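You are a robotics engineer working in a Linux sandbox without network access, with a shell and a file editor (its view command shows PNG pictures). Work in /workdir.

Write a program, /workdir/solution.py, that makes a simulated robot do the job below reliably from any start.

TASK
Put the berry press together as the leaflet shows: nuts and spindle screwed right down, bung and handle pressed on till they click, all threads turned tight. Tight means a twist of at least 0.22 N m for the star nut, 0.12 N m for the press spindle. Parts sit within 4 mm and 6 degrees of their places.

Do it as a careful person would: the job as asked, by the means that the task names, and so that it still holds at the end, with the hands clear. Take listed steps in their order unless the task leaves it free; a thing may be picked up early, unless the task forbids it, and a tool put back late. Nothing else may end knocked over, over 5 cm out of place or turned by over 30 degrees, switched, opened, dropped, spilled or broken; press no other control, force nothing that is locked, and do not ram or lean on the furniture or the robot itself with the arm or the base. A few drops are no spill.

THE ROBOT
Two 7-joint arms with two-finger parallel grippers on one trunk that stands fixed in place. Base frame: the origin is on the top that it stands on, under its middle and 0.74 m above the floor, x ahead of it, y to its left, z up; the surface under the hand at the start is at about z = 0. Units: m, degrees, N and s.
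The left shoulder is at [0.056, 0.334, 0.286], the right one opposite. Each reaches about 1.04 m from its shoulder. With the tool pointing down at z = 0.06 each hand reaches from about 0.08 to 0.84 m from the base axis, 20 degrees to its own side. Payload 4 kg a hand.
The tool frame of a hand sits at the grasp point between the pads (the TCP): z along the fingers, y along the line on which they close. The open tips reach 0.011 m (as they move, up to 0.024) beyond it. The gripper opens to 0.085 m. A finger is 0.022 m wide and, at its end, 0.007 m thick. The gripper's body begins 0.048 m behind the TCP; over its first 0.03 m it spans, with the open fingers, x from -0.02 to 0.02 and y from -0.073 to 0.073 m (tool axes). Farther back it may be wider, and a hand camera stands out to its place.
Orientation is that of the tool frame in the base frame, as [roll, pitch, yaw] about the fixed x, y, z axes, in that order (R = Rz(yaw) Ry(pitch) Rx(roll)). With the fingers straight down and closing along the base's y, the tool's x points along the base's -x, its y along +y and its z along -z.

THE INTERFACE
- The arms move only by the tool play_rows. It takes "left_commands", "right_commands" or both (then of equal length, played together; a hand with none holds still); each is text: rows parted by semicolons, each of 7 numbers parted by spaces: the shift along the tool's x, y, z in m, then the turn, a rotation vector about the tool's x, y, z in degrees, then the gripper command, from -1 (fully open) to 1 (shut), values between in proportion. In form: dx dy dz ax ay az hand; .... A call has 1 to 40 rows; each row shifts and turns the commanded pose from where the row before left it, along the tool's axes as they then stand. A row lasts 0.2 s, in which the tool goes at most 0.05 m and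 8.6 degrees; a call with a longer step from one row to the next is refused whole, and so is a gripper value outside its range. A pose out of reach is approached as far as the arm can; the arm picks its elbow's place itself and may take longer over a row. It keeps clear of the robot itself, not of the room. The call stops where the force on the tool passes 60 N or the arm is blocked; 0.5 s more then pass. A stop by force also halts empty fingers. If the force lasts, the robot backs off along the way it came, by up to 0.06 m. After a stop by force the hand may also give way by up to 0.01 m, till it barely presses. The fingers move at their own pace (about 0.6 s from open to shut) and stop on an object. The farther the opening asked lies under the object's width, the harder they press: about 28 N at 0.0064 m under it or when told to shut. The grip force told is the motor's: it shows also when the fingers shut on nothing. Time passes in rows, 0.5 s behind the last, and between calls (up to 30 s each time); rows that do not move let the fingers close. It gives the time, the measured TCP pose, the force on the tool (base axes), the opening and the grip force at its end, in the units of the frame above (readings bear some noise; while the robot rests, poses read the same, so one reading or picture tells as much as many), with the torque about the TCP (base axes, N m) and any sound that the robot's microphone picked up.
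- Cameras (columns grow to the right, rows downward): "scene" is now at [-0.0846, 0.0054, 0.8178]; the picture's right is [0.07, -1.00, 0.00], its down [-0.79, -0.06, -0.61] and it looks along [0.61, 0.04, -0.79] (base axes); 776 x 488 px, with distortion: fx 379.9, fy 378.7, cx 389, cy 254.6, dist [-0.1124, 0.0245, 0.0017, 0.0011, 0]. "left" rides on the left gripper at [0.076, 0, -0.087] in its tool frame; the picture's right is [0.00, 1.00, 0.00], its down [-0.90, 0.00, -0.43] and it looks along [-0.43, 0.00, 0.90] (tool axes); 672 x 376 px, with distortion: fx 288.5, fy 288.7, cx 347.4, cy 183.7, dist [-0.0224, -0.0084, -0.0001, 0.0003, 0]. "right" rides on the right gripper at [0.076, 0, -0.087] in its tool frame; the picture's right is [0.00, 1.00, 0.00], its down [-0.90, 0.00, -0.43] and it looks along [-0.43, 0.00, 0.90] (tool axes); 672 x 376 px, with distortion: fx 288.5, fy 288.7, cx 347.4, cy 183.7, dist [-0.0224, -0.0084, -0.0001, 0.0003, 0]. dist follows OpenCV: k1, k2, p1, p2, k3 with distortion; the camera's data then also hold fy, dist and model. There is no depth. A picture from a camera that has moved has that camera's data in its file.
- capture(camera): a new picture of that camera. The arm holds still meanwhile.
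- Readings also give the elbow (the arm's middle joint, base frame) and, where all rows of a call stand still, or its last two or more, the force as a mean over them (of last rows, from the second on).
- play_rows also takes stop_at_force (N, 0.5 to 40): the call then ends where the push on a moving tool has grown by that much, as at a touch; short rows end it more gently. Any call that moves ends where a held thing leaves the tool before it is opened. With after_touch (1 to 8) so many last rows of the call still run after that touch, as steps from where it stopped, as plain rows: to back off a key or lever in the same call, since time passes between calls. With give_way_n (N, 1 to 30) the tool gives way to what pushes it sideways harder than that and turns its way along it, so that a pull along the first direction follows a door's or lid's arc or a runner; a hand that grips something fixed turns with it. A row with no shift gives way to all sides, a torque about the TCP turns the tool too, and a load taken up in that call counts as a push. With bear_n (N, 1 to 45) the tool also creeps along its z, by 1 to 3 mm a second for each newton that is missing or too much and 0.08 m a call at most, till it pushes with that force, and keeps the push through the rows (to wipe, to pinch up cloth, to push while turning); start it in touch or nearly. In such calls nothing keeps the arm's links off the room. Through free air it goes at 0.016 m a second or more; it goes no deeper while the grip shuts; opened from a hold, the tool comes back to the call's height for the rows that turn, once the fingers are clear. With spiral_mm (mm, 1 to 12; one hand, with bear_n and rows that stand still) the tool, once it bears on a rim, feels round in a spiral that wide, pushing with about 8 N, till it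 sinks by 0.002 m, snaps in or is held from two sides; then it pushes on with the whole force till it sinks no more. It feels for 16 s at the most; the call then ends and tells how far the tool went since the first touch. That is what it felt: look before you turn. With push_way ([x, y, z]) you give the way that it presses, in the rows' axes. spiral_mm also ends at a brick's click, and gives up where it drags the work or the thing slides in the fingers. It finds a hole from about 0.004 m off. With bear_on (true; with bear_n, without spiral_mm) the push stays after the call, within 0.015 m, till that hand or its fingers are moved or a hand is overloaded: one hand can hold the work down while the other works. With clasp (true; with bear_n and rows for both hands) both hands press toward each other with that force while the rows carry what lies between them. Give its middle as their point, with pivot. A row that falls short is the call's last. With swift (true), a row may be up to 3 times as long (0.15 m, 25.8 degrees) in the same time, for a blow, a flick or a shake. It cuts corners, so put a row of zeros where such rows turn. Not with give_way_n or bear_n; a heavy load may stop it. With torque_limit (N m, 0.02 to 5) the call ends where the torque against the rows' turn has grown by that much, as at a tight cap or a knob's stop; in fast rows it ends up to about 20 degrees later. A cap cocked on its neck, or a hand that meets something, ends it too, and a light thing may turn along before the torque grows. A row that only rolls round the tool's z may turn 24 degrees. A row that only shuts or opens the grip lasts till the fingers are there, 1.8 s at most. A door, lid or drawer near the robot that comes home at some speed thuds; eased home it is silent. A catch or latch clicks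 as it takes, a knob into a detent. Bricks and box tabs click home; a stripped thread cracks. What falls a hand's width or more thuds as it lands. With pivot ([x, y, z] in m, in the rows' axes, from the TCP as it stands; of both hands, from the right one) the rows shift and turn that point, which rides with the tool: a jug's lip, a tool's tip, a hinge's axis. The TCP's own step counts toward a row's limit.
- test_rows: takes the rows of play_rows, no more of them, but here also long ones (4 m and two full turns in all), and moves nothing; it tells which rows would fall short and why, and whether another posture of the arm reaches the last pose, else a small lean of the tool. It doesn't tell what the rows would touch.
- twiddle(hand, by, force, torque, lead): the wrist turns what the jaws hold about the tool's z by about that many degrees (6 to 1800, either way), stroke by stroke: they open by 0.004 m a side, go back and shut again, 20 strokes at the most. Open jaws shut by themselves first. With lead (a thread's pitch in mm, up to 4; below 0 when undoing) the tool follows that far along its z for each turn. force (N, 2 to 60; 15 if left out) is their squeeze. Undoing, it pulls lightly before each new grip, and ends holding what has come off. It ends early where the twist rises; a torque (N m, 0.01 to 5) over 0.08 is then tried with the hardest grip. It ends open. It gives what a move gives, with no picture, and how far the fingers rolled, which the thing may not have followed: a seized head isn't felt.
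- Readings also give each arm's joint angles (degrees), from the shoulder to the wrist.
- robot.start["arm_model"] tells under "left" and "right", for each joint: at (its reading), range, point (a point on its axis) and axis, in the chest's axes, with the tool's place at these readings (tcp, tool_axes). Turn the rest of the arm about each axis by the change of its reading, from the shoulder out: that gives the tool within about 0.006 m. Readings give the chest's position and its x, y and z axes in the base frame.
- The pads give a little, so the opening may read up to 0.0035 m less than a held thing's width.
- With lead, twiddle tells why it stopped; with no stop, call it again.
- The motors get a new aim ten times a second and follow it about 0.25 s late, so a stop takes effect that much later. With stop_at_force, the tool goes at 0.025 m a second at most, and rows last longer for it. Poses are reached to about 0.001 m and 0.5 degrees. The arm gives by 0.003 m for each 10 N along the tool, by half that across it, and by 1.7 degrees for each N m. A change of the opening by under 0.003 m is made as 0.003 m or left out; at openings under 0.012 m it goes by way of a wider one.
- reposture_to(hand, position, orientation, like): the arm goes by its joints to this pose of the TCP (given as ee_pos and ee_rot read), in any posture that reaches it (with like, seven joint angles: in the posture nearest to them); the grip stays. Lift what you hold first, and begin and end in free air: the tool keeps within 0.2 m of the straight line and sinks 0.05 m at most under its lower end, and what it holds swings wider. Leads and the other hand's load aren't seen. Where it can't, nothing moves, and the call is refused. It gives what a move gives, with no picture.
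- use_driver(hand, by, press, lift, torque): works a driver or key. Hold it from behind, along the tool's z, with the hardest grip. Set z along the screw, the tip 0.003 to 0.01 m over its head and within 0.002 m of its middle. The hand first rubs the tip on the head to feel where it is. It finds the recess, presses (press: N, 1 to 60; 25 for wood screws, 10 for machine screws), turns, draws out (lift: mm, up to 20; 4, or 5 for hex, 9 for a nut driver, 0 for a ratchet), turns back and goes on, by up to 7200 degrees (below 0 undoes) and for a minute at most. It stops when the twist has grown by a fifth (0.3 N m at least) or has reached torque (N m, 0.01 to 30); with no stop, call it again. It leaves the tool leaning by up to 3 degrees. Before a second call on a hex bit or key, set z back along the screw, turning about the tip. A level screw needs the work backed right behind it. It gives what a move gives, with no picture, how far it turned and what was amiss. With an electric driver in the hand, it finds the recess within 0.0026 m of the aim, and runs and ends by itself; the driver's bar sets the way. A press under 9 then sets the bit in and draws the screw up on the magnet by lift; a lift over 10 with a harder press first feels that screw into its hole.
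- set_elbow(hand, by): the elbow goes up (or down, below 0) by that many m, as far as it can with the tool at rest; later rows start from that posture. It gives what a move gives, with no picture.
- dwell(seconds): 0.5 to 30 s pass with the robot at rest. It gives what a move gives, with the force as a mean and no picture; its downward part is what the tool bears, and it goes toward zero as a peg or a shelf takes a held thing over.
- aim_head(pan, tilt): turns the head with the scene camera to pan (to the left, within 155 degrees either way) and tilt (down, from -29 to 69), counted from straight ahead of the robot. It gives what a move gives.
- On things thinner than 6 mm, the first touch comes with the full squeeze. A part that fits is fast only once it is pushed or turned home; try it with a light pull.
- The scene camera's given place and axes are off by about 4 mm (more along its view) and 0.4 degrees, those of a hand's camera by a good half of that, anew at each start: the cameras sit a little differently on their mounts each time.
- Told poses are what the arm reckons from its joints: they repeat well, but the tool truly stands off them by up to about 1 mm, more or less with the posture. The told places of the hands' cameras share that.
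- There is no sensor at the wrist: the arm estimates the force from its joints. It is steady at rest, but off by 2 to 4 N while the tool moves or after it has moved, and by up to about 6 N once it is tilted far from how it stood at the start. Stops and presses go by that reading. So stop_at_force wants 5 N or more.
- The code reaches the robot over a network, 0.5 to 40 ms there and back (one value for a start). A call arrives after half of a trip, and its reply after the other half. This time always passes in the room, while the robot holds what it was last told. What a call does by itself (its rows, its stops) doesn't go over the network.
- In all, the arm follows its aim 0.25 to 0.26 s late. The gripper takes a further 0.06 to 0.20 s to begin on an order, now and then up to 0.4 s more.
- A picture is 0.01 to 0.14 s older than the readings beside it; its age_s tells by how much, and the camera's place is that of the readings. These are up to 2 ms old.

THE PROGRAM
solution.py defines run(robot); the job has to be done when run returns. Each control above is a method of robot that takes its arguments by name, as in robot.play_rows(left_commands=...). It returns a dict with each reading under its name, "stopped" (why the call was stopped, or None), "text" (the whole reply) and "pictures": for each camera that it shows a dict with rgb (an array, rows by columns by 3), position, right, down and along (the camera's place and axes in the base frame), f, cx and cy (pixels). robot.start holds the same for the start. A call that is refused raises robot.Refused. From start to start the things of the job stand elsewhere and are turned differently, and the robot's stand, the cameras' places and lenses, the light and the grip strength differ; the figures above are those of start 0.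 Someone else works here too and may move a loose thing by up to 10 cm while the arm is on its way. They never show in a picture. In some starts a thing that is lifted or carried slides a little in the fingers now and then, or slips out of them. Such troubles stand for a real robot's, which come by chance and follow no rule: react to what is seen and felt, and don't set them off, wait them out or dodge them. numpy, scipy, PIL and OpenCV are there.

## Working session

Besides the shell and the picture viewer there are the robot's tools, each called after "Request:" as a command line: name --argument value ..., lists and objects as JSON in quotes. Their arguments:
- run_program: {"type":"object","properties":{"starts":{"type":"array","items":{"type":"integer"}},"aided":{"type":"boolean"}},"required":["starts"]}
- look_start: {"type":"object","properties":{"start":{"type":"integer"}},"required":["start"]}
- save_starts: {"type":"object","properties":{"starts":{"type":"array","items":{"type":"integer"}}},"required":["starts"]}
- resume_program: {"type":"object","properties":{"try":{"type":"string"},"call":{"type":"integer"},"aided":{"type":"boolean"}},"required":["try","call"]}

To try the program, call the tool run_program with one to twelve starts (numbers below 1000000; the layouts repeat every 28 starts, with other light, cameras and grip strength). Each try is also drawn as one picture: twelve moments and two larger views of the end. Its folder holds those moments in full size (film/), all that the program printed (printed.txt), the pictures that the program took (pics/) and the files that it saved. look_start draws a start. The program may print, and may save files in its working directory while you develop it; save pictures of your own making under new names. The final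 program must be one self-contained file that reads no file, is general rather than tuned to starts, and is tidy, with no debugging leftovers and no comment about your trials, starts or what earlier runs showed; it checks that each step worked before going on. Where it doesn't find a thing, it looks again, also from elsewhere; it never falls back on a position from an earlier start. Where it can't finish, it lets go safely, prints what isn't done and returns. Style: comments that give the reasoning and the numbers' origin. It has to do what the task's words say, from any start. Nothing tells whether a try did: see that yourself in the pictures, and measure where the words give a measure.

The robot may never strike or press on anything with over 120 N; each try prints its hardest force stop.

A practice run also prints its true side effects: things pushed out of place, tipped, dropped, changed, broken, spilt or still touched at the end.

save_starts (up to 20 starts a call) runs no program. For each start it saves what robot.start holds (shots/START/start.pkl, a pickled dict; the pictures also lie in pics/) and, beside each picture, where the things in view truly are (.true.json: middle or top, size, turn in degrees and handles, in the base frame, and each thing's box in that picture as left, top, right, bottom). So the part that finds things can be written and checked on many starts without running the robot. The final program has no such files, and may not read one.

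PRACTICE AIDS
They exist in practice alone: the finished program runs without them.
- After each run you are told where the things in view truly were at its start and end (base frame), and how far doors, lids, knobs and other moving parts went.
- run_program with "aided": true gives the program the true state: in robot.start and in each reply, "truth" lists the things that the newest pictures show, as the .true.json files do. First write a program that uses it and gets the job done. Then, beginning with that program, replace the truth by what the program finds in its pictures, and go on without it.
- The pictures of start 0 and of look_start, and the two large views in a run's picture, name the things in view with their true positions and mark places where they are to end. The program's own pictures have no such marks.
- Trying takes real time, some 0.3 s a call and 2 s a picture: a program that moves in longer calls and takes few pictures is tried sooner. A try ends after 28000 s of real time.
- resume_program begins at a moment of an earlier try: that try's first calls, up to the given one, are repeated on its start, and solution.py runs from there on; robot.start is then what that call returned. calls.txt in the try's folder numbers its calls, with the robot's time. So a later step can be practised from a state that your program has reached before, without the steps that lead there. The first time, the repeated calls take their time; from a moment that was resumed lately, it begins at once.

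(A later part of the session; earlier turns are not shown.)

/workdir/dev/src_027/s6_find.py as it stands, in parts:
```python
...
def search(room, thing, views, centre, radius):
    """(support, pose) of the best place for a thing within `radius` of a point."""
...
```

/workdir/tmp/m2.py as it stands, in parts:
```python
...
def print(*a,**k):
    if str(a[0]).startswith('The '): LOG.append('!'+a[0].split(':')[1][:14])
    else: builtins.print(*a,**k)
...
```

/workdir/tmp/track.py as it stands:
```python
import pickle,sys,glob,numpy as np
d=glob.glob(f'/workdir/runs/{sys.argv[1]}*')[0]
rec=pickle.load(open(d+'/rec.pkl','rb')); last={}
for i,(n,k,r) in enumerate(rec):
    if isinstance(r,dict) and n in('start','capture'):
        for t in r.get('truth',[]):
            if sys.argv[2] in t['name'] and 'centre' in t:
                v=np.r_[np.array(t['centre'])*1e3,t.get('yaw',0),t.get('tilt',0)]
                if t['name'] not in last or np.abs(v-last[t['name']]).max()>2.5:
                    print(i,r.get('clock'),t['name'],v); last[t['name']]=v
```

```bash
cd /workdir && python - <<'E'
import glob,re,collections
D=collections.defaultdict(list)
for d in sorted(glob.glob('runs/02[678]*')):
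    name=None; sp=0
    for l in open(d+'/log.txt'):
        if 'ATTEMPT' in l: name=l.split('ATTEMPT ')[1].strip(); sp=0
        if 'spiral_mm' in l: sp+=1
        m=re.search(r'inserted off (\S+) (\S+) (\S+)',l)
        if m: D[name].append(f"{m[1]}/{m[2]}"+'s'*sp)
for k,v in D.items(): print(k,' '.join(v))
E
for s in 4 9 10 11 13 14; do sed -n '/ATTEMPT handle/,$p' runs/028_start$s/log.txt | grep -E "bear_n|stop_at" | tail -7 | grep -oE "bear_n': [0-9]+|stop_at|snap|p \[[^]]*\]" | tr '\n' ' ' | sed "s/bear_n': //g" | cut -c1-260; echo; done; sed -n '/ATTEMPT bung/,/inserted/p' runs/028_start10/log.txt | cut -c1-160 | tail -22
```

```text
bung 0.7/3.1 0.6/0.2 0.1/-0.8 0.4/0.1 0.1/1.5 0.3/-0.1 0.9/2.2 0.6/-0.6 0.4/-2.1 0.1/1.2 1.2/-2.8s 2.7/3.4s 0.4/-2.0 0.3/-0.0 0.3/0.7 0.7/2.7 1.5/-0.7 0.1/3.6
drain plate 0.6/0.2 0.7/0.0 0.4/0.0 0.2/0.6 0.4/0.4 0.4/-0.3 0.9/-0.2 0.7/-0.0 0.4/1.7 0.1/0.0 0.3/-0.6 1.1/-0.1 0.8/-0.7 0.6/-0.4 1.1/-0.0 0.2/-0.4 1.1/0.3
basket 0.6/-1.3 0.7/-1.6 0.5/-0.9 0.5/-1.6 0.6/-1.4 0.9/-1.4 0.9/-0.7 0.3/-1.1 0.8/-0.9 0.5/-1.1 1.4/-1.4 0.9/-1.5 0.4/-1.4 0.3/-0.7 0.1/-1.2 0.4/-1.2 0.5/-1.7
ram 0.5/0.5 0.8/1.3 1.8/0.3 1.0/0.7 0.8/0.4 0.1/0.8 0.6/0.3 1.2/-0.6 0.3/1.3 1.7/0.4 1.5/-0.2 1.3/2.2 1.0/-0.6 1.0/0.3 0.8/1.7 0.7/0.2 1.3/-0.1
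sleeve 1.9/-0.8 1.4/-1.7s 2.5/-0.8s 0.8/-1.0 1.4/-0.5 1.1/-0.8 1.0/-0.2 2.4/-2.2 0.8/2.8 2.0/1.7 0.3/-0.2 0.7/-1.0 0.7/-0.6 2.0/-0.6 1.0/-0.3 0.8/-1.3 1.9/-0.3 0.1/-0.4 1.2/-0.6 1.3/-0.3 0.5/-0.4 2.0/-1.0 0.7/2.0 5.9/-1.0s 1.1/-1.2 1.2/-1.3s 0.9/-1.4 2.0/-0.2 1.1/-1.0 0.3/0.4 0.3/-0.9 0.1/-0.4 0.8/-0.9 1.2/-0.6
yoke 0.7/0.0 1.6/-0.2s 1.6/0.4s 0.9/-0.4s 0.6/0.4 1.0/1.7s 0.7/-0.8s 1.3/-0.6s 0.8/0.3 0.7/-0.0s 0.6/3.9 1.0/1.1s 0.7/-0.1s 0.5/-1.1s 0.3/-0.4 1.0/0.3s 0.3/0.1s
star nut 1.1/0.3 0.3/0.5 0.9/0.3 1.3/2.4 0.7/-1.7 0.8/-0.7 1.8/-1.6 0.5/-0.1 0.7/2.1 1.2/1.3 0.4/1.8 0.3/0.9 0.5/-3.8 0.4/-0.4 0.9/0.1 0.2/3.3 0.1/-0.7 1.0/-0.1 0.3/-0.4 1.0/-1.2 0.8/-1.4 0.4/-0.8 0.2/-0.1 0.9/1.2 1.0/0.8 1.3/-0.8 0.5/-0.4 0.3/0.7 0.9/-0.3 0.4/-0.6 0.8/-0.5 0.5/-0.1 1.2/-1.2
spindle 0.8/-0.7 1.8/0.5 0.5/0.2 2.0/1.5 0.5/-0.1 1.1/-0.5s 1.3/0.4 1.4/-0.8 0.8/2.7 1.2/0.1 0.8/-0.8 0.4/2.4 0.4/0.0 0.7/0.0 0.4/-0.8 1.5/-0.0
handle 0.4/-2.2 1.0/-2.1 0.3/-1.0 2.1/1.1 0.8/-2.8 1.0/-2.0 0.5/0.0 0.2/-2.0 0.3/-1.4 0.7/-3.1 0.3/-1.9 1.1/-2.4 1.1/-2.0 0.7/-2.4 0.6/-2.2 1.5/-3.2
stop_at p [487.7   5.1 250.9] 15 p [487.9   4.9 250.7] stop_at p [487.5   5.3 271. ] 15 p [487.5   5.1 270.7] 24 p [487.5   5.1 270.6] 32 snap p [487.1   5.4 269.8] 

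stop_at p [404.9 -98.6  36.9] stop_at p [532.4  52.8 251. ] 15 p [532.6  52.8 250.8] stop_at p [534.3  51.3 272.3] 15 p [534.4  51.3 272. ] 24 snap p [534.   51.9 270.8] 

stop_at p [565.7  81.4 251.3] 15 p [566.   81.1 250.9] stop_at p [564.8  82.4 271.4] 15 p [564.9  82.4 271.1] 24 p [565.   82.4 270.9] 32 snap p [564.6  82.9 270.2] 

stop_at p [522.7  61.9 250.6] 15 p [522.7  61.8 250.3] stop_at p [523.2  61.7 271.8] 15 p [523.3  61.6 271.6] 24 p [523.3  61.5 271.4] 32 snap p [522.5  61.7 270.3] 

stop_at p [519.8 -44.9 252.4] 15 p [519.9 -45.  252.2] stop_at p [521.3 -44.1 272.5] 15 p [521.4 -44.1 272.2] 24 p [521.4 -44.2 272. ] 32 snap p [520.8 -44.  270.9] 

stop_at p [537.8  63.8 251.3] 15 p [537.9  63.7 250.9] stop_at p [536.8  62.7 271.2] 15 p [536.9  62.7 271. ] 24 p [537.   62.8 270.7] 32 snap p [536.9  63.3 270. ] 

[   345 #163 c 114]   pick bung ('right', 12, array([-18.,   0.,  -0.]), array([1., 0., 0.]), 'lean', 4)
[   370 #169 c 114]   search bung r0.01 n1 -> 1.60 mid [443.6  36.4   8.2] tilt 94 err [ 0.6  0.4 -1.8]
[   370 #169 c 114]   confirm bung 1.60 d [0.4 0.2 0.1] r [ 0.   0.2 -0.4] mid [443.5  36.4   8.4] tilt 94 err [ 0.5  0.4 -1.6]
[   376 #172 c 114]   closed right 11.6 of 12
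[   380 #175 c 114]   held bung 1.17  vs grip d [-0.1  0.  -0.1] r [0.  0.3 0. ] mid [443.8  36.2  67.6] tilt 95 err [ 0.8  0.2 -1.4]
[   380 #175 c 117]   pass_over
[   388 #179 c 117]   held bung 1.10  vs grip d [-0.1  0.  -0.1] r [-0.   0.8 -0. ] mid [414.2 -12.  212.6] tilt 66 err [ 2.2 -0.  -0.4]
[   394 #185 c 117]   HELD2 bung 1.13 vs grip d [ 2.1  0.4 -2.4] r [-0.   0.8 -0.1] mid [411.2 -13.1 213.3] tilt 66 err [-0.8 -0.1  0.3]
[   394 #185 c 117] TROUBLE in pass_over : it has slid in the fingers
[   394 #185 c 117] ATTEMPT bung
[   395 #187 c 117]   held bung 0.98  vs grip d [ 2.1  0.3 -2.4] r [-0.   1.8 -0. ] mid [411.4 -13.1 213.2] tilt 67 err [-0.6 -1.1  0.2]
[   395 #187 c 118]   pass_over
[   401 #191 c 118]   held bung 1.01  vs grip d [ 2.   0.3 -2.5] r [-0.   2.1 -0. ] mid [411.5 -13.1 213.2] tilt 67 err [-0.5 -1.1  0.2]
[   408 #198 c 119]   HELD2 bung 1.09 vs grip d [ 2.6  0.4 -3. ] r [-0.   2.1 -0. ] mid [410.7 -13.2 213.3] tilt 67 err [-1.3 -1.2  0.3]
[   413 #201 c 119]   closed left 16.3 of 16
[   424 #208 c 119]   held bung 0.94  vs grip d [-0.4  0.2 -0.3] r [-0.2 -1.8 -0. ] mid [410.8 -13.6 213.3] tilt 68 err [-1.2 -1.6 -0.7]
[   428 #212 c 119]   held bung 1.02  vs grip d [-0.5  0.3 -0.4] r [-0.2 -1.6 -0. ] mid [519.9  22.3 214.4] tilt 0 err [-0.1  0.3 -1.6]
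[   428 #212 c 119]   press 1.04 d [-1.1 -0.4  0. ] r [ 0.  -0.   0.1] at [565.7  83.1  -0.7]
[   436 #215 c 119]   held bung 0.82  vs grip d [-0.7  0.3 -0.5] r [-0.2 -1.1 -0. ] mid [519.4  20.7  72.1] tilt 1 err [ 0.4 -0.3 -0.9]
[   436 #215 c 119]   press 0.78 d [ 0.3 -0.  -0. ] r [ 0. -0.  0.] at [565.9  83.   -0.7]
[   440 #217 c 119]     play_rows {'stop_at_force': 7} ['stopped in row 14 (left hand): the force on the '] p [518.7  21.9  78.7] F [ 0.   1.1 -1.7] gap 16.3
[   440 #217 c 119]   inserted off 0.4 -2.0 0.3 cost 38
```

```bash
cd /workdir && sed -n '/ATTEMPT ram/,/DONE ram/p' runs/028_start10/log.txt | cut -c1-200 | sed "s/stopped in row/st/; s/hand): the force on the//; s/play_rows//" | head -64; python tmp/track.py 028_start10 basket; python tmp/track.py 028_start10 "wooden ram" | tail -22
```

```text
[   539 #277 c 125] ATTEMPT ram
[   539 #277 c 126]   pick ram ('left', 24, array([ 0. ,  0. , 73.6]), array([ 0.,  0., -1.]), 'lean', 0)
[   545 #281 c 127]   search ram r0.01 n1 -> 0.96 mid [309.1  -7.9  53.7] tilt 0 err [ 0.1  0.1 -1.3]
[   545 #281 c 127]   confirm ram 1.00 d [-0.6 -1.   0.5] r [0.3 0.3 0.2] mid [309.2  -8.   54.2] tilt 0 err [ 0.2  0.  -0.8]
[   550 #284 c 127]   closed left 24.1 of 24
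[   554 #287 c 127]   held ram 0.09 SLID vs grip d [-0.1 -0.2 -0.1] r [ 0.2  0.8 -0. ] mid [309.4  -8.3 113.2] tilt 0 err [ 0.4 -0.3 33.2]
[   583 #300 c 128]   HELD2 ram 0.14 vs grip d [-3.6 -0.2 17.3] r [ 0.1  4.3 -0.1] mid [307.7  -6.9  96.6] tilt 4 err [-1.3  1.1 15.6]
[   614 #314 c 129]   held ram 0.19 SLID vs grip d [-0.1 -0.1 -0.1] r [ 0.3  1.4 -0. ] mid [566.6  83.5 242.3] tilt 1 err [ 0.6 -0.5 32.3]
[   624 #319 c 130]   HELD2 ram 0.13 vs grip d [ 0.2 -0.2 -1.1] r [ 0.1  0.1 -0. ] mid [566.3  83.5 243. ] tilt 0 err [ 0.3 -0.5 34. ]
[   630 #322 c 130]   press 0.77 d [-0.   0.2 -0. ] r [-0.  -0.  -0.1] at [566.6  83.6  -0.7]
[   634 #325 c 130]   held ram 0.39 SLID vs grip d [-0.2 -0.1 -0.2] r [ 0.3  1.6 -0. ] mid [567.2  83.4 170. ] tilt 2 err [ 0.2 -0.6 33. ]
[   644 #331 c 131]   HELD2 ram 0.23 vs grip d [-7.2 -0.2 17.3] r [ 0.2  5.8 -0.2] mid [562.   84.2 152.6] tilt 6 err [-5.   0.2 15.6]
[   654 #335 c 131]   press 0.79 d [ 0.1 -0.1 -0. ] r [-0. -0.  0.] at [566.6  83.5  -0.7]
[   660 #337 c 131]      {'stop_at_force': 7} ['st 23 (left  '] p [567.1  84.  158.5] F [-2.4  0.5  0.2] gap 23.5
[   677 #338 c 131]      {'bear_n': 8, 'spiral_mm': 4} [] p [566.5  84.  156.3] F [0.7 1.9 5.6] gap 23.5
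[   677 #338 c 131] TROUBLE in insert : it doesn't go in
[   682 #339 c 131] ATTEMPT ram
[   692 #347 c 132]   HELD2 ram 0.20 vs grip d [-2.4 -0.1 17.4] r [ 0.   3.8 -0. ] mid [563.4  82.9 220.7] tilt 4 err [-0.6 -0.1 13.7]
[   701 #354 c 132]   held ram 0.22 SLID vs grip d [-0.2 -0.1 -0.1] r [ 0.1  1.1 -0. ] mid [566.4  83.2 241.6] tilt 1 err [ 0.4  0.2 30.6]
[   709 #359 c 133]   HELD2 ram 0.22 vs grip d [-2.1 -0.  17.2] r [0.  3.3 0. ] mid [565.4  83.2 224.3] tilt 3 err [-0.6  0.2 13.3]
[   716 #362 c 133]   press 0.76 d [-0.3 -0.2 -0. ] r [-0.  -0.   0.1] at [566.3  83.2  -0.7]
[   720 #365 c 133]   held ram 0.38 SLID vs grip d [-0.2 -0.1 -0.2] r [-0.   1.2  0. ] mid [566.7  83.8 171.5] tilt 2 err [ 0.7 -0.2 30.5]
[   730 #371 c 133]   HELD2 ram 0.36 vs grip d [-1.4 -0.1 16.9] r [ 0.1  1.7 -0.2] mid [565.9  83.9 154.5] tilt 2 err [-0.1 -0.1 13.5]
[   739 #375 c 134]   press 0.85 d [ 0.   0.1 -0. ] r [-0. -0.  0.] at [566.3  83.4  -0.7]
[   746 #377 c 134]      {'stop_at_force': 7} ['st 24 (left  '] p [566.5  83.1 156.2] F [-1.5  1.2  1. ] gap 23.5
[   763 #378 c 134]      {'bear_n': 8, 'spiral_mm': 4} [] p [567.7  82.5 153.8] F [0.  1.1 5.9] gap 23.5
[   763 #378 c 134] TROUBLE in insert : it doesn't go in
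[   768 #379 c 134] ATTEMPT ram
[   777 #386 c 134]   HELD2 ram 0.32 vs grip d [-0.5 -0.1 16.6] r [ 0.1  0.6 -0.1] mid [566.6  83.9 221.8] tilt 1 err [ 0.6 -0.1 11.8]
[   786 #393 c 135]   held ram 0.22 SLID vs grip d [ 0.1 -0.1  0. ] r [-0.   1.5 -0. ] mid [566.3  83.3 241.6] tilt 2 err [ 1.3 -0.7 27.6]
[   794 #398 c 135]   HELD2 ram 0.33 vs grip d [ 5.  -0.2 18.3] r [ 0.1 -4.1 -0.4] mid [568.9  83.2 223.5] tilt 4 err [ 3.9 -0.8  9.5]
[   800 #401 c 135]   press 0.79 d [-0.  -0.6 -0. ] r [-0.  -0.  -0.1] at [566.3  82.7  -0.7]
[   805 #404 c 136]   held ram 0.47  vs grip d [ 0.  -0.1  0. ] r [ 0.1  2.  -0. ] mid [567.   82.9 170.3] tilt 2 err [ 1.  -0.1 28.3]
[   805 #404 c 136]   press 0.87 d [ 0.1  0.3 -0. ] r [ 0.  -0.  -0.2] at [566.4  83.   -0.7]
[   812 #406 c 136]      {'stop_at_force': 7} ['st 24 (left  '] p [566.8  83.  154.4] F [-0.3  0.9 -0.4] gap 23.5
[   829 #407 c 136]      {'bear_n': 8, 'spiral_mm': 4} [] p [567.7  83.6 152. ] F [-2.6  0.2  6.1] gap 23.5
[   829 #407 c 136] TROUBLE in insert : it doesn't go in
[   834 #408 c 136] ATTEMPT ram
[   842 #415 c 136]   HELD2 ram 0.33 vs grip d [ 8.4 -0.5 18.2] r [ 0.2 -5.4 -0. ] mid [573.   85.1 220.8] tilt 7 err [ 6.  -0.9  7.8]
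[   850 #422 c 136]   held ram 0.32 SLID vs grip d [ 0.2 -0.1  0.1] r [ 0.1  3.6 -0. ] mid [567.   82.8 241.8] tilt 2 err [ 2.  -0.2 25.8]
[   856 #427 c 137]   HELD2 ram 0.33 vs grip d [ 0.2 -0.2 15.6] r [ 0.1  2.6 -0. ] mid [566.2  83.  226.3] tilt 1 err [ 1.2 -0.  10.3]
[   862 #430 c 137]   press 0.76 d [-0.1  0.5 -0. ] r [-0.  -0.   0.2] at [566.4  83.5  -0.7]
[   867 #433 c 137]   held ram 0.40  vs grip d [ 0.4 -0.1  0.3] r [ 0.1  3.5 -0. ] mid [566.5  83.9 169.5] tilt 2 err [ 2.5 -0.1 26.5]
[   867 #433 c 137]   press 0.77 d [-0.3 -0.1 -0. ] r [-0.  -0.   0.2] at [566.1  83.3  -0.7]
[   873 #435 c 137]      {'stop_at_force': 7} ['st 26 (left  '] p [565.2  83.1 152.3] F [-0.3  1.4 -0.8] gap 23.5
[   891 #436 c 137]      {'bear_n': 8, 'spiral_mm': 4} [] p [566.1  83.7 150.6] F [-2.2  1.2  5.8] gap 23.5
[   891 #436 c 137] TROUBLE in insert : it doesn't go in
[   896 #437 c 137] ATTEMPT ram
[   903 #443 c 138]   HELD2 ram 0.39 vs grip d [ 4.8 -0.2 16.1] r [ 0.1 -0.5 -0. ] mid [566.6  84.6 221.6] tilt 4 err [ 3.6 -0.4  8.6]
[   911 #450 c 138]   held ram 0.29 SLID vs grip d [ 0.6 -0.1  0.5] r [ 0.1  4.3 -0. ] mid [566.5  84.1 241.4] tilt 1 err [ 2.5  0.1 24.4]
[   918 #454 c 138]   HELD2 ram 0.41 vs grip d [ 4.7 -0.2 16.3] r [ 0.1 -0.4 -0. ] mid [567.6  83.9 225.3] tilt 4 err [ 3.6 -0.1  8.3]
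[   924 #457 c 139] TROUBLE in insert : it has slid in the fingers
[   925 #458 c 139] ATTEMPT ram
[   926 #460 c 139]   held ram 0.54  vs grip d [ 4.7 -0.2 16.4] r [ 0.  -0.5 -0. ] mid [567.7  83.2 245.8] tilt 4 err [3.7 0.2 7.8]
[   929 #464 c 139]   held ram 0.64  vs grip d [ 4.7 -0.2 16.4] r [-0.1 -0.3 -0. ] mid [565.7  83.2 241.7] tilt 0 err [ 3.7 -0.8  8.7]
[   929 #464 c 139]   press 0.76 d [-0.5 -0.2  0. ] r [ 0.  -0.   0.5] at [565.5  83.2  -0.7]
[   934 #467 c 139]   held ram 0.64  vs grip d [ 4.7 -0.2 16.4] r [-0.  -0.3 -0. ] mid [565.3  83.3 170. ] tilt 0 err [ 3.3 -0.7  8. ]
[   934 #467 c 139]   press 0.76 d [-0.2 -0.   0. ] r [ 0.  -0.   0.2] at [565.3  83.1  -0.7]
[   943 #469 c 139]      {'stop_at_force': 7} ['st 35 (left  '] p [560.6  82.8 150.9] F [-0.7  1.3 -0.1] gap 23.5
[   960 #470 c 139]      {'bear_n': 8, 'spiral_mm': 4} [] p [560.8  82.7 149.2] F [-0.8  1.1  7.3] gap 23.5
[   960 #470 c 139] TROUBLE in insert : it doesn't go in
[   966 #471 c 139] ATTEMPT ram
[   978 #480 c 140]   HELD2 ram 0.89 vs grip d [ 1.1 -0.1 21.6] r [-0.1  0.1  0. ] mid [560.6  84.6 230.7] tilt 1 err [ 0.6 -0.4  1.7]
[   988 #485 c 140] TROUBLE in attempt : it has slid in the fingers
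0 0.0 press basket [ 269. -190.   52.   18.    0.]
263 None press basket [ 269. -189.  111.   18.    0.]
267 None press basket [566.  85. 241.  34.   0.]
270 None press basket [567.  85.  89.  34.   1.]
276 None press basket [567.  84.  71.  33.   0.]
410 None press basket [566.  84.  71.  30.   0.]
473 None press basket [563.  84.  71.  26.   0.]
287 None wooden ram [309.  -8.  80. 167.   0.]
314 None wooden ram [ 566.   84.  210. -161.    1.]
325 None wooden ram [ 567.   84.  137. -161.    1.]
341 None wooden ram [ 564.   83.  207. -159.    0.]
354 None wooden ram [ 566.   83.  211. -160.    0.]
365 None wooden ram [ 566.   84.  141. -160.    1.]
381 None wooden ram [ 566.   84.  210. -159.    0.]
393 None wooden ram [ 565.   84.  214. -159.    1.]
404 None wooden ram [ 566.   83.  142. -159.    0.]
410 None wooden ram [ 567.   86.  213. -159.    0.]
422 None wooden ram [ 565.   83.  216. -159.    0.]
433 None wooden ram [ 564.   84.  143. -159.    0.]
439 None wooden ram [ 563.   85.  213. -159.    1.]
450 None wooden ram [ 564.   84.  217. -159.    1.]
460 None wooden ram [ 564.   83.  238. -159.    0.]
464 None wooden ram [ 562.   84.  233. -159.    4.]
467 None wooden ram [ 562.   84.  162. -158.    4.]
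473 None wooden ram [ 560.   85.  229. -158.    1.]
488 None wooden ram [ 560.   84.  241. -158.    1.]
492 None wooden ram [ 564.   83.  240. -158.    1.]
495 None wooden ram [ 564.   83.  168. -158.    1.]
501 None wooden ram [ 564.   84.   98. -158.    0.]
```

```bash
cd /workdir && cp -r src dev/src_028 2>/dev/null; wc -l src/*.py && cat src/s8_job.py
```

```text
   215 src/s1_geometry.py
   112 src/s2_parts.py
   115 src/s3_arm.py
   271 src/s4_vision.py
   386 src/s5_hand.py
   107 src/s6_find.py
   239 src/s7_plans.py
   435 src/s8_job.py
  1880 total


# ---------------------------------------------------------------------------------------------------
# The job.

TOUCH = 7  # N: well over the 4 N by which the force reading is off in motion
STILL = np.zeros((2, 6))


class Job:
    def __init__(self, robot):
        self.robot, self.room = robot, Room()
        left, right = self.hands = [Hand(robot, self.room, side) for side in ("left", "right")]
        left.other, right.other = right, left
        self.press = press = self.room.press
        rods = (ROD / MM, 0), (-ROD / MM, 0)
        # The leaflet's steps. The twists are well over the 0.22 and 0.12 N m asked for, since the arm only
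        # estimates them, and well under the 0.7 N m at which the loose base turns along.
        self.todo = [Part("bung", BUNG, press, OUTLET[:2] / MM, 28, 35, 42, lean=0, snaps=True),
                     Part("drain plate", PLATE, press, (0, 0), 22, 22, 42),
                     Part("basket", BASKET, press, (0, 0), 28.5, 28.5, 32),
                     Part("ram", RAM, press, (0, 0), 52.5, 52.5, 113.5),
                     *(Part("sleeve", SLEEVE, press, rod, 18, 18, 177) for rod in rods),
                     Part("yoke", YOKE, press, (0, 0), 150, 150, 177),
                     *(Part("star nut", NUT, press, rod, 166, 174.6, 177, lean=0, lead=1.5, twist=0.36) for rod in rods),
                     Part("spindle", SPINDLE, press, (0, 0), 144, 165.6, 172, lean=0, lead=4, twist=0.24),
                     Part("handle", HANDLE, press, (0, 0), 220, 225, 236, lean=0, snaps=True)]

    # Looking

    def look(self, target, distance, earlier=()):
        """A picture by the nearer of the empty hands, in a list that is empty if neither gets there."""
        for hand in sorted((h for h in self.hands if not h.load), key=lambda h: norm(h.arm.shoulder - target)):
            hand.get_room()
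            view = hand.look(target, distance, earlier)
            if view:
                return [view]
        return []

    def site(self, centre, radius, count):
        """Pictures of a place from several sides, with the place: (views, centre, radius)."""
        views = []
        for _ in range(count):
            views += self.look(centre, 0.2 + 0.6 * radius, views)
        return views, centre, radius

    def find(self, thing, sites):
        """Sets a thing's pose, if it is at one of the sites. A doubtful match gets a closer look."""
        thing.T, score, T, views = None, 0, None, []
        for site in sites:
            if site[0] and score < SURE:
                score, T, views = max((score, T, views), (*search(self.room, thing, *site), site[0]), key=lambda fit: fit[0])
        for _ in range(2):
            if DOUBTFUL < score < SURE:
                middle = apply(T, thing.shape.middle)[0]
                views = self.look(middle, 0.16 + 0.6 * thing.shape.size, views) + views[:2]
                score, T = search(self.room, thing, views, middle, 6 * thing.kind.grain)
        thing.T = T if score > FOUND else None
        return score > FOUND

    def locate(self, thing, hint, places=40):
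        """Looks for a thing round a point, and then at more places all over the work area, the nearest first."""
        if thing in self.todo and norm((thing.home() - hint)[:2]) < 0.12:  # it may have fallen into its seat
            score, T = fit_seated(self.room, thing, self.site(thing.home(), thing.shape.size, 3)[0])
            if score > FOUND:
                thing.T = T
                return True
        hint = np.array([hint[0], hint[1], 0.02])
        grid = hint + np.mgrid[-5:6, -5:6, 0:1].reshape(3, -1).T * 0.16
        grid = grid[(self.room.area.distance(grid) < -0.08) & (norm(grid) > 0.22) & (grid[:, 0] > 0.1)]  # not on the trunk
        centres = [hint] + sorted(grid[norm(grid - hint) > 0.01], key=lambda centre: norm(centre - hint))[:places]
        return any(self.find(thing, [self.site(centre, 0.15 + thing.shape.size / 4, 3 if centre is hint else 2)])
                   for centre in centres)

    def survey(self):
        """Calibrates the hands' cameras and finds everything, the tall things first."""
        room, press = self.room, self.press
        boards, middle = [Thing("board", BOARD) for _ in range(2)], np.array([0.5, 0, 0])
        overview = [hand.picture() for hand in self.hands]
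        for hand, first in zip(self.hands, overview[:]):
            hand.get_room()
            overview.append(hand.look(middle + 0.1 * hand.arm.outward * Y, 0.5) or hand.picture())
            hand.mount = fit_mount([first, overview[-1]])
        self.hands[0].get_room()
        overview += [View(reply["pictures"]["scene"]) for reply in (self.robot.start, self.robot.capture(camera="scene"))]
        room.things += [Thing("leaflet", LEAFLET), press]
        room.ground += boards
        for thing in room.things + boards:
            if not self.find(thing, [(overview, middle, 0.6)]) and not self.locate(thing, middle):
                raise Trouble(f"the {thing.name} is nowhere to be seen")
        room.unknown = 0.16  # a sleeve that stands on a board
        room.mark_area()

        sites = [self.site(board.T[:3, 3], 0.3, 3) for board in boards]
        # The pads alone can't tell a camera's turn from its shift; the base seen from several sides can.
        views = []
        for hand in self.hands:
            hand.get_room()
            own = []
            for _ in range(3):
                own += filter(None, [hand.look(press.T[:3, 3] + 0.02 * Z, 0.3, own)])
            views += own
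        if not self.find(press, [(views, press.middle(), 0.12)]):
            raise Trouble("the base isn't where it was seen")
        for _ in range(3):
            for hand in {view.hand for view in views}:
                hand.mount = fit_mount([view for view in views if view.hand is hand], [press])
            press.T = refine(press.shape, press.T, views, spread_of((2, 2, 0.3), (0.05, 0.05, 1)), room.in_sight(press))
        for thing in room.placed([room.ground[0], press]):
            thing.T = fit_lying(room, thing, thing.T, views + sites[0][0] + sites[1][0], 0.1)[1]

        # Large and plain things first: a small model may fit on a piece of a larger thing, but not the reverse.
        order = BASKET, PLATE, RAM, YOKE, SLEEVE, NUT, HANDLE, TALL_HOLDER, LOW_HOLDER, SPINDLE, BUNG
        holders, hint = [Thing("holder", TALL_HOLDER), Thing("holder", LOW_HOLDER)], middle
        for thing in sorted(self.todo + holders, key=lambda thing: order.index(thing.kind)):
            room.things.append(thing)
            sites.sort(key=lambda site: norm(site[1] - hint))
            # A part that doesn't show now may be hidden by another, and is sought further when its turn comes.
            if self.find(thing, sites) or thing in self.todo and self.locate(thing, hint, 4):
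                hint = thing.middle()
            thing.last = hint
        room.unknown = -1.0
        room.mark_area()

    # Handling

    def confirm(self, hand, part):
        """Refits a part by a picture from just before it; it may have been moved, or been seen wrongly from afar."""
        view, others = hand.picture(), self.room.in_sight(part)
        T = refine(part.shape, part.T, [view], spread_of((2, 2, 0.7), (1.5, 1.5, 6)), others, (9, 6, 4, 2, 2))
        score, part.last = support(part, T, [view], others), part.middle()
        rival, R = search(self.room, part, [view], part.last, 0.012 if score > FOUND else 0.04)
        if score > max(DOUBTFUL, rival - 0.1) or rival > FOUND and apart(part.kind, T, R) < 0.004:
            part.T = T
            return
        part.T = R if rival > SURE else None
        raise Trouble("it doesn't lie as it was seen before")

    def reach_in(self, hand, part, grip, T):
        """Goes straight in with the open hand and closes it on a part at pose T; backs out if that fails."""
        goal = T @ grip.T
        try:
            hand.glide(backed(goal, 0.05))
            if hand.glide(goal, 0.004, stop_at_force=TOUCH)["stopped"]:
                if norm(hand.T[:3, 3] - goal[:3, 3]) > 0.004:
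                    raise Trouble("the fingers have met something on their way to it")
                hand.glide(backed(hand.aim, 0.001))
            hand.close_on(part, grip)
        except Trouble:
            hand.let_go(grip.width)
            hand.glide(backed(goal, HOVER))
            raise

    def grasp(self, part, sequels):
        """Closes the best suited hand on a part that lies somewhere, and returns that hand."""
        plan = (picking(self.hands, part, grips_of(part.kind), sequels)
                or picking(self.hands, part, grips_of(part.kind, 5), sequels))
        if plan is None:
            part.last, part.T = part.middle(), None
            raise Trouble("no hand can get at it")
        hand, symmetry, grip, q = plan
        part.T = part.T @ symmetry
        hover = backed(part.T @ grip.T, HOVER)
        part.tried.append((hand, hover[:3, :3]))
        hand.get_room()
        hand.set_gap(grip.width + SPARE)
        hand.travel(hover, q)
        self.confirm(hand, part)
        T, part.T = part.T, None
        self.reach_in(hand, part, grip, T)
        if part.kind is SLEEVE and abs(T[2, 2]) > 0.9 and part.offset(T)[0] > 0.01:
            self.room.things.append(Thing("peg", PEG, pose(p=apply(T, part.shape.middle)[0] - part.shape.middle)))
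        return hand

    def clear_of_press(self, hand):
        """Draws a hand straight up, if it is down between the press's parts."""
        points = np.r_[hand_at(hand.gap)[0].points, hand.carried() if hand.load else np.zeros((0, 3))]
        rise = self.press.shape.high[2] + 0.02 - apply(hand.T, points)[:, 2].min()
        if rise > 0.01 and norm((hand.T[:3, 3] - self.press.T[:3, 3])[:2]) < 0.11:
            hand.glide(shifted(hand.aim, rise * Z), 0.005, stop_at_force=20)

    def refit_hold(self, hand, side=None):
        """Takes a picture, and by it how the part sits in the fingers. If that is in doubt, the other hand's camera
        has a look from the `side` too; if the part has slid, what was planned for the old hold is given up."""
        part, before, view = hand.load, hand.hold, hand.picture()
        hold = None if side or hand.unsure else track_held(hand, view)
        if hold is None:
            # The best second view is from behind the hand, between the fingers and across the first.
            middle, sight = apply(hand.T @ before, part.shape.middle)[0], hand.T[:3, :3] @ unit((1, 0, 0.6))
            second = side or hand.other.look(middle, 0.15 + 0.4 * part.shape.size, [view], sight)
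            score, hold = fit_held(hand, [view, second] if second else [view])
            if not side:
                hand.get_room()
            hand.check_load()
            hold = hold if score > DOUBTFUL else before
        hand.hold, hand.unsure = hold, False
        if angle(hold[:3, 2], before[:3, 2]) > 4 or norm(((hold - before) @ hand.grip.contact)[:3, 3]) > 0.003:
            raise Slid("it has slid in the fingers")
        return view

    def pass_over(self, giver, plan):
        _, meeting, posture, symmetry, grip, q = plan
        taker, part, width = giver.other, giver.load, giver.grip.width
        giver.get_room()
        giver.travel(meeting, posture)
        self.refit_hold(giver)
        taker.set_gap(grip.width + SPARE)
        taker.travel(backed(giver.T @ giver.hold @ symmetry @ grip.T, HOVER), q)
        side = taker.picture()
        self.refit_hold(giver, side)
        # Each arm is off by up to 1 mm, so the taker goes by its own camera.
        T = refine(part.shape, giver.T @ giver.hold @ symmetry, [side], spread_of(1.2, 1), giver.shapes())
        if leeway(giver.T, width, giver.T @ giver.hold @ symmetry @ grip.T, grip.width) < 0.001:
            raise Slid("it has slid in the fingers")
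        self.reach_in(taker, part, grip, T)
        giver.let_go(width)
        giver.glide(backed(giver.aim, HOVER), 0.01)
        taker.get_room()

    def put_down(self, hand):
        part, width = hand.load, hand.grip.width
        plan = resting(hand, part, hand.grip, hand.hold)
        if plan is None:
            raise Trouble("there is no place to set it down")
        _, T, q = plan
        hand.get_room()
        hand.travel(shifted(T, HOVER * Z) @ inverse(hand.hold), q)
        self.refit_hold(hand)
        hand.glide(shifted(T, 0.012 * Z) @ inverse(hand.hold))
        hand.glide(shifted(T, -0.003 * Z) @ inverse(hand.hold), 0.002, stop_at_force=TOUCH)
        hand.let_go(width)
        part.T = T
        hand.glide(backed(hand.aim, HOVER), 0.01)

    def fetch(self, part):
        """Gets a part into a hand that can fit it, and returns that hand with its seating."""
        for _ in range(4):
            hand = next((hand for hand in self.hands if hand.load), None)
            if hand is None:
                hand = self.grasp(part, ((0, seating), (100, handover), (1000, resting)))
                hand.glide(shifted(hand.aim, 0.06 * Z), 0.005, stop_at_force=20)  # clear of a peg or holder
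                self.clear_of_press(hand)
            self.refit_hold(hand)
            # The real hold is a little off the planned one; a plan isn't given up for that.
            if plan := seating(hand, part, hand.grip, hand.hold, least=0.0015):
                return hand, plan
            if plan := handover(hand, part, hand.grip, hand.hold, least=0.002):
                self.pass_over(hand, plan)
            else:
                self.put_down(hand)
        raise Trouble("no grip on it suits its seat")

    # Fitting

    def refit_press(self, hand, view):
        """Refits the press, which may have crept or been moved, in the picture that also shows the part."""
        press = self.press
        others = self.room.in_sight(press) + [(hand.load.shape, hand.T @ hand.hold)]
        T = refine(press.shape, press.T, [view], spread_of((2, 2, 0.3), (0.05, 0.05, 1)), others)
        if support(press, T, [view], others) > DOUBTFUL:
            press.T = T
            return
        self.clear_of_press(hand)
        T = press.T
        if not self.locate(press, press.middle()):
            press.T = T
        raise Trouble("the press isn't where it was")

    def insert(self, hand, plan):
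        """Brings the part over its seat and down until it rests there; checks by the depth that it went in."""
        part, press, (_, seat, q) = hand.load, self.press, plan

        def tool(rise):
            return shifted(press.T @ seat, rise * Z) @ inverse(hand.hold)

        def blocked():
            return part.offset(hand.T @ hand.hold)[1] - part.touch > 0.004 and not hand.snapped

        hand.get_room()
        hand.travel(tool(part.above()), q)
        for rise in part.above(), part.entry + 0.012:
            hand.glide(tool(rise), 0.005, stop_at_force=10)
            self.refit_press(hand, self.refit_hold(hand))
        hand.glide(tool(part.entry + 0.01))
        hand.snapped = False
        hand.glide(tool(-0.004), 0.002, stop_at_force=TOUCH)
        while blocked():  # it feels for the way in, and goes on for as long as it sinks
            height = hand.T[2, 3]
            hand.play(STILL, bear_n=8, spiral_mm=4, push_way=(-hand.T[2, :3]).tolist())
            if blocked() and hand.T[2, 3] > height - 0.004:
                raise Trouble("it doesn't go in")
            if blocked():
                hand.glide(shifted(hand.aim, Z * (tool(-0.004) - hand.aim)[2, 3]), 0.002, stop_at_force=TOUCH)

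    def press_home(self, hand):
        """Pushes ever harder until the part snaps in; push fits take up to 30 N."""
        part = hand.load

        def push(*forces):
            for force in forces:
                if not hand.snapped:
                    hand.play(STILL, bear_n=force, push_way=(-hand.T[2, :3]).tolist())

        push(15)
        if not hand.snapped:  # from about 20 N on it slides between the pads, so the shut finger tips push on its top
            top = part.home() + Z * (part.shape.high[2] / 2 + tip(0))
            top = pose(swing(hand.T[:3, 2], -Z) @ hand.T[:3, :3], top)
            hand.let_go(hand.grip.width)
            hand.glide(shifted(top, Z * (part.entry + 0.006)), 0.005)
            hand.set_gap(0)
            hand.glide(shifted(top, -0.004 * Z), 0.002, stop_at_force=TOUCH)
            push(15, 24, 32, 39, 45)
            hand.glide(shifted(hand.aim, 0.005 * Z))
        part.clicked = hand.snapped
        if not part.clicked:
            raise Trouble("it doesn't click")

    def screw_home(self, hand, started):
        """Starts the thread while the part is still held, then turns it by strokes until it is tight."""
        part, grip = hand.load, hand.grip
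        height, turned, stops = min(part.offset(hand.T @ hand.hold)[1], part.touch), 0, 0
        if not started:  # the first stroke goes round the part's axis, which may lie beside the tool's
            hand.play(STILL, bear_n=4)
            hand.play(rows_along(hand.hold @ pose(turn(Z, -STROKE)) @ inverse(hand.hold)), bear_n=4)
            height, turned = part.touch, STROKE[-1]
        hand.let_go(grip.width)
        pitch = part.lead * MM / 360
        while stops < 2:  # a second stop shows that the first was no false alarm
            if not stops and turned > part.touch / pitch + 1080:
                raise Trouble("it turns without getting tight")
            # The hand drifts as it twiddles, so it is set on the thread's axis anew before each go.
            T, place = hand.T @ inverse(grip.T), (self.press.T @ part.seat)[:3, 3] + Z * max(0, height - turned * pitch)
            hand.glide(pose(swing(T[:3, 2], Z) @ T[:3, :3], place) @ grip.T)
            reply = hand.twiddle(60 if stops else 720, part.twist, part.lead)
            turned += reply["fingers rolled"]
            if "on nothing" in reply["text"]:
                raise Trouble("it is gone from between the fingers")
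            stops = stops + 1 if "twist at the wrist rose" in reply["text"] else 0
        if turned * pitch < 0.6 * height - 0.001:
            hand.twiddle(-turned - 120, part.twist, -part.lead)
            raise Trouble("its thread has bound early")

    def verify(self, part, views):
        """Checks in pictures that a part is home, and makes it a piece of the press."""
        press, part.last = self.press, part.home()
        for again in (True, True, False):
            score, T = fit_seated(self.room, part, views)
            sideways, height, tilt = part.offset(T)
            if score > DOUBTFUL and max(sideways, abs(height)) < 0.003 and tilt < 5:
                placed = pose(turn(Z, math.degrees(math.atan2(*(inverse(press.T) @ T)[1::-1, 0]))), part.seat[:3, 3])
                press.shape = Shape(press.shape.solids + [solid.moved(placed) for solid in part.shape.solids], press.shape.step / MM)
                part.T = None
                return
            if again:
                views = views + self.look(apply(T, part.shape.middle)[0], 0.2 + part.shape.size, views)
        part.T = T if score > FOUND else None
        raise Trouble("it doesn't show in its seat")

    def attempt(self, part):
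        """One go at a step, from whatever state an earlier one has left."""
        seating_cost.cache_clear()
        started = False
        if not any(hand.load for hand in self.hands):
            if part.T is None and not self.locate(part, part.last):
                raise Missing("it is nowhere to be seen")
            sideways, height, tilt = part.offset(part.T)
            started = sideways < 0.004 and height < part.touch + 0.003 and tilt < 10
        if started and not (part.lead or part.snaps and not part.clicked):
            return self.verify(part, self.site(part.middle(), 0.1, 2)[0])
        if started:
            hand = self.grasp(part, ((0, seating),))
            hand.snapped = False
        else:
            hand, plan = self.fetch(part)
            self.insert(hand, plan)
        part.last, width = part.home(), hand.grip.width
        try:
            if part.snaps:
                self.press_home(hand)
            elif part.lead:
                self.screw_home(hand, started)
        finally:
            hand.let_go(width)
            hand.glide(shifted(hand.aim, HOVER * Z), 0.01)
            part.T = self.press.T @ part.seat  # so that the arms keep clear of it, whatever has happened
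        view = hand.picture()
        self.clear_of_press(hand)
        self.verify(part, [view])

    def install(self, part):
        """Tries a step until it works. To plan anew for a slid part costs little, so that counts as a third of a try."""
        tries = 0
        while tries < 12:
            try:
                return self.attempt(part)
            except Trouble as trouble:
                print(f"The {part.name}: {trouble}.")
                tries += 1 / 3 if isinstance(trouble, Slid) else 1
                for hand in self.hands:
                    hand.unsure = not isinstance(trouble, Slid)
                    with contextlib.suppress(Trouble):
                        self.clear_of_press(hand)
        raise Missing("it fails again and again")

    def finish(self):
        """Sets down what is still held, if need be right where the hand is, and takes the hands away."""
        for hand in self.hands * 3:
            with contextlib.suppress(Trouble):
                if hand.load:
                    self.clear_of_press(hand)
                    self.put_down(hand)
        for hand in self.hands:
            with contextlib.suppress(Trouble):
                if hand.load:
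                    start = hand.aim
                    hand.glide(shifted(start, -start[2, 3] * Z), 0.004, stop_at_force=TOUCH)
                    hand.let_go(hand.gap)
                    hand.glide(start, 0.01)
        for hand in self.hands * 2:  # one may be in the other's way at first
            with contextlib.suppress(Trouble):
                hand.park()


def run(robot):
    job = Job(robot)
    try:
        job.survey()
        while job.todo:
            job.install(job.todo[0])
            del job.todo[0]
        print("The press is put together.")
    except (Trouble, Missing) as reason:
        print(f"Stopped: {reason}. Not fitted: {', '.join(part.name for part in job.todo)}.")
    finally:
        job.finish()
```

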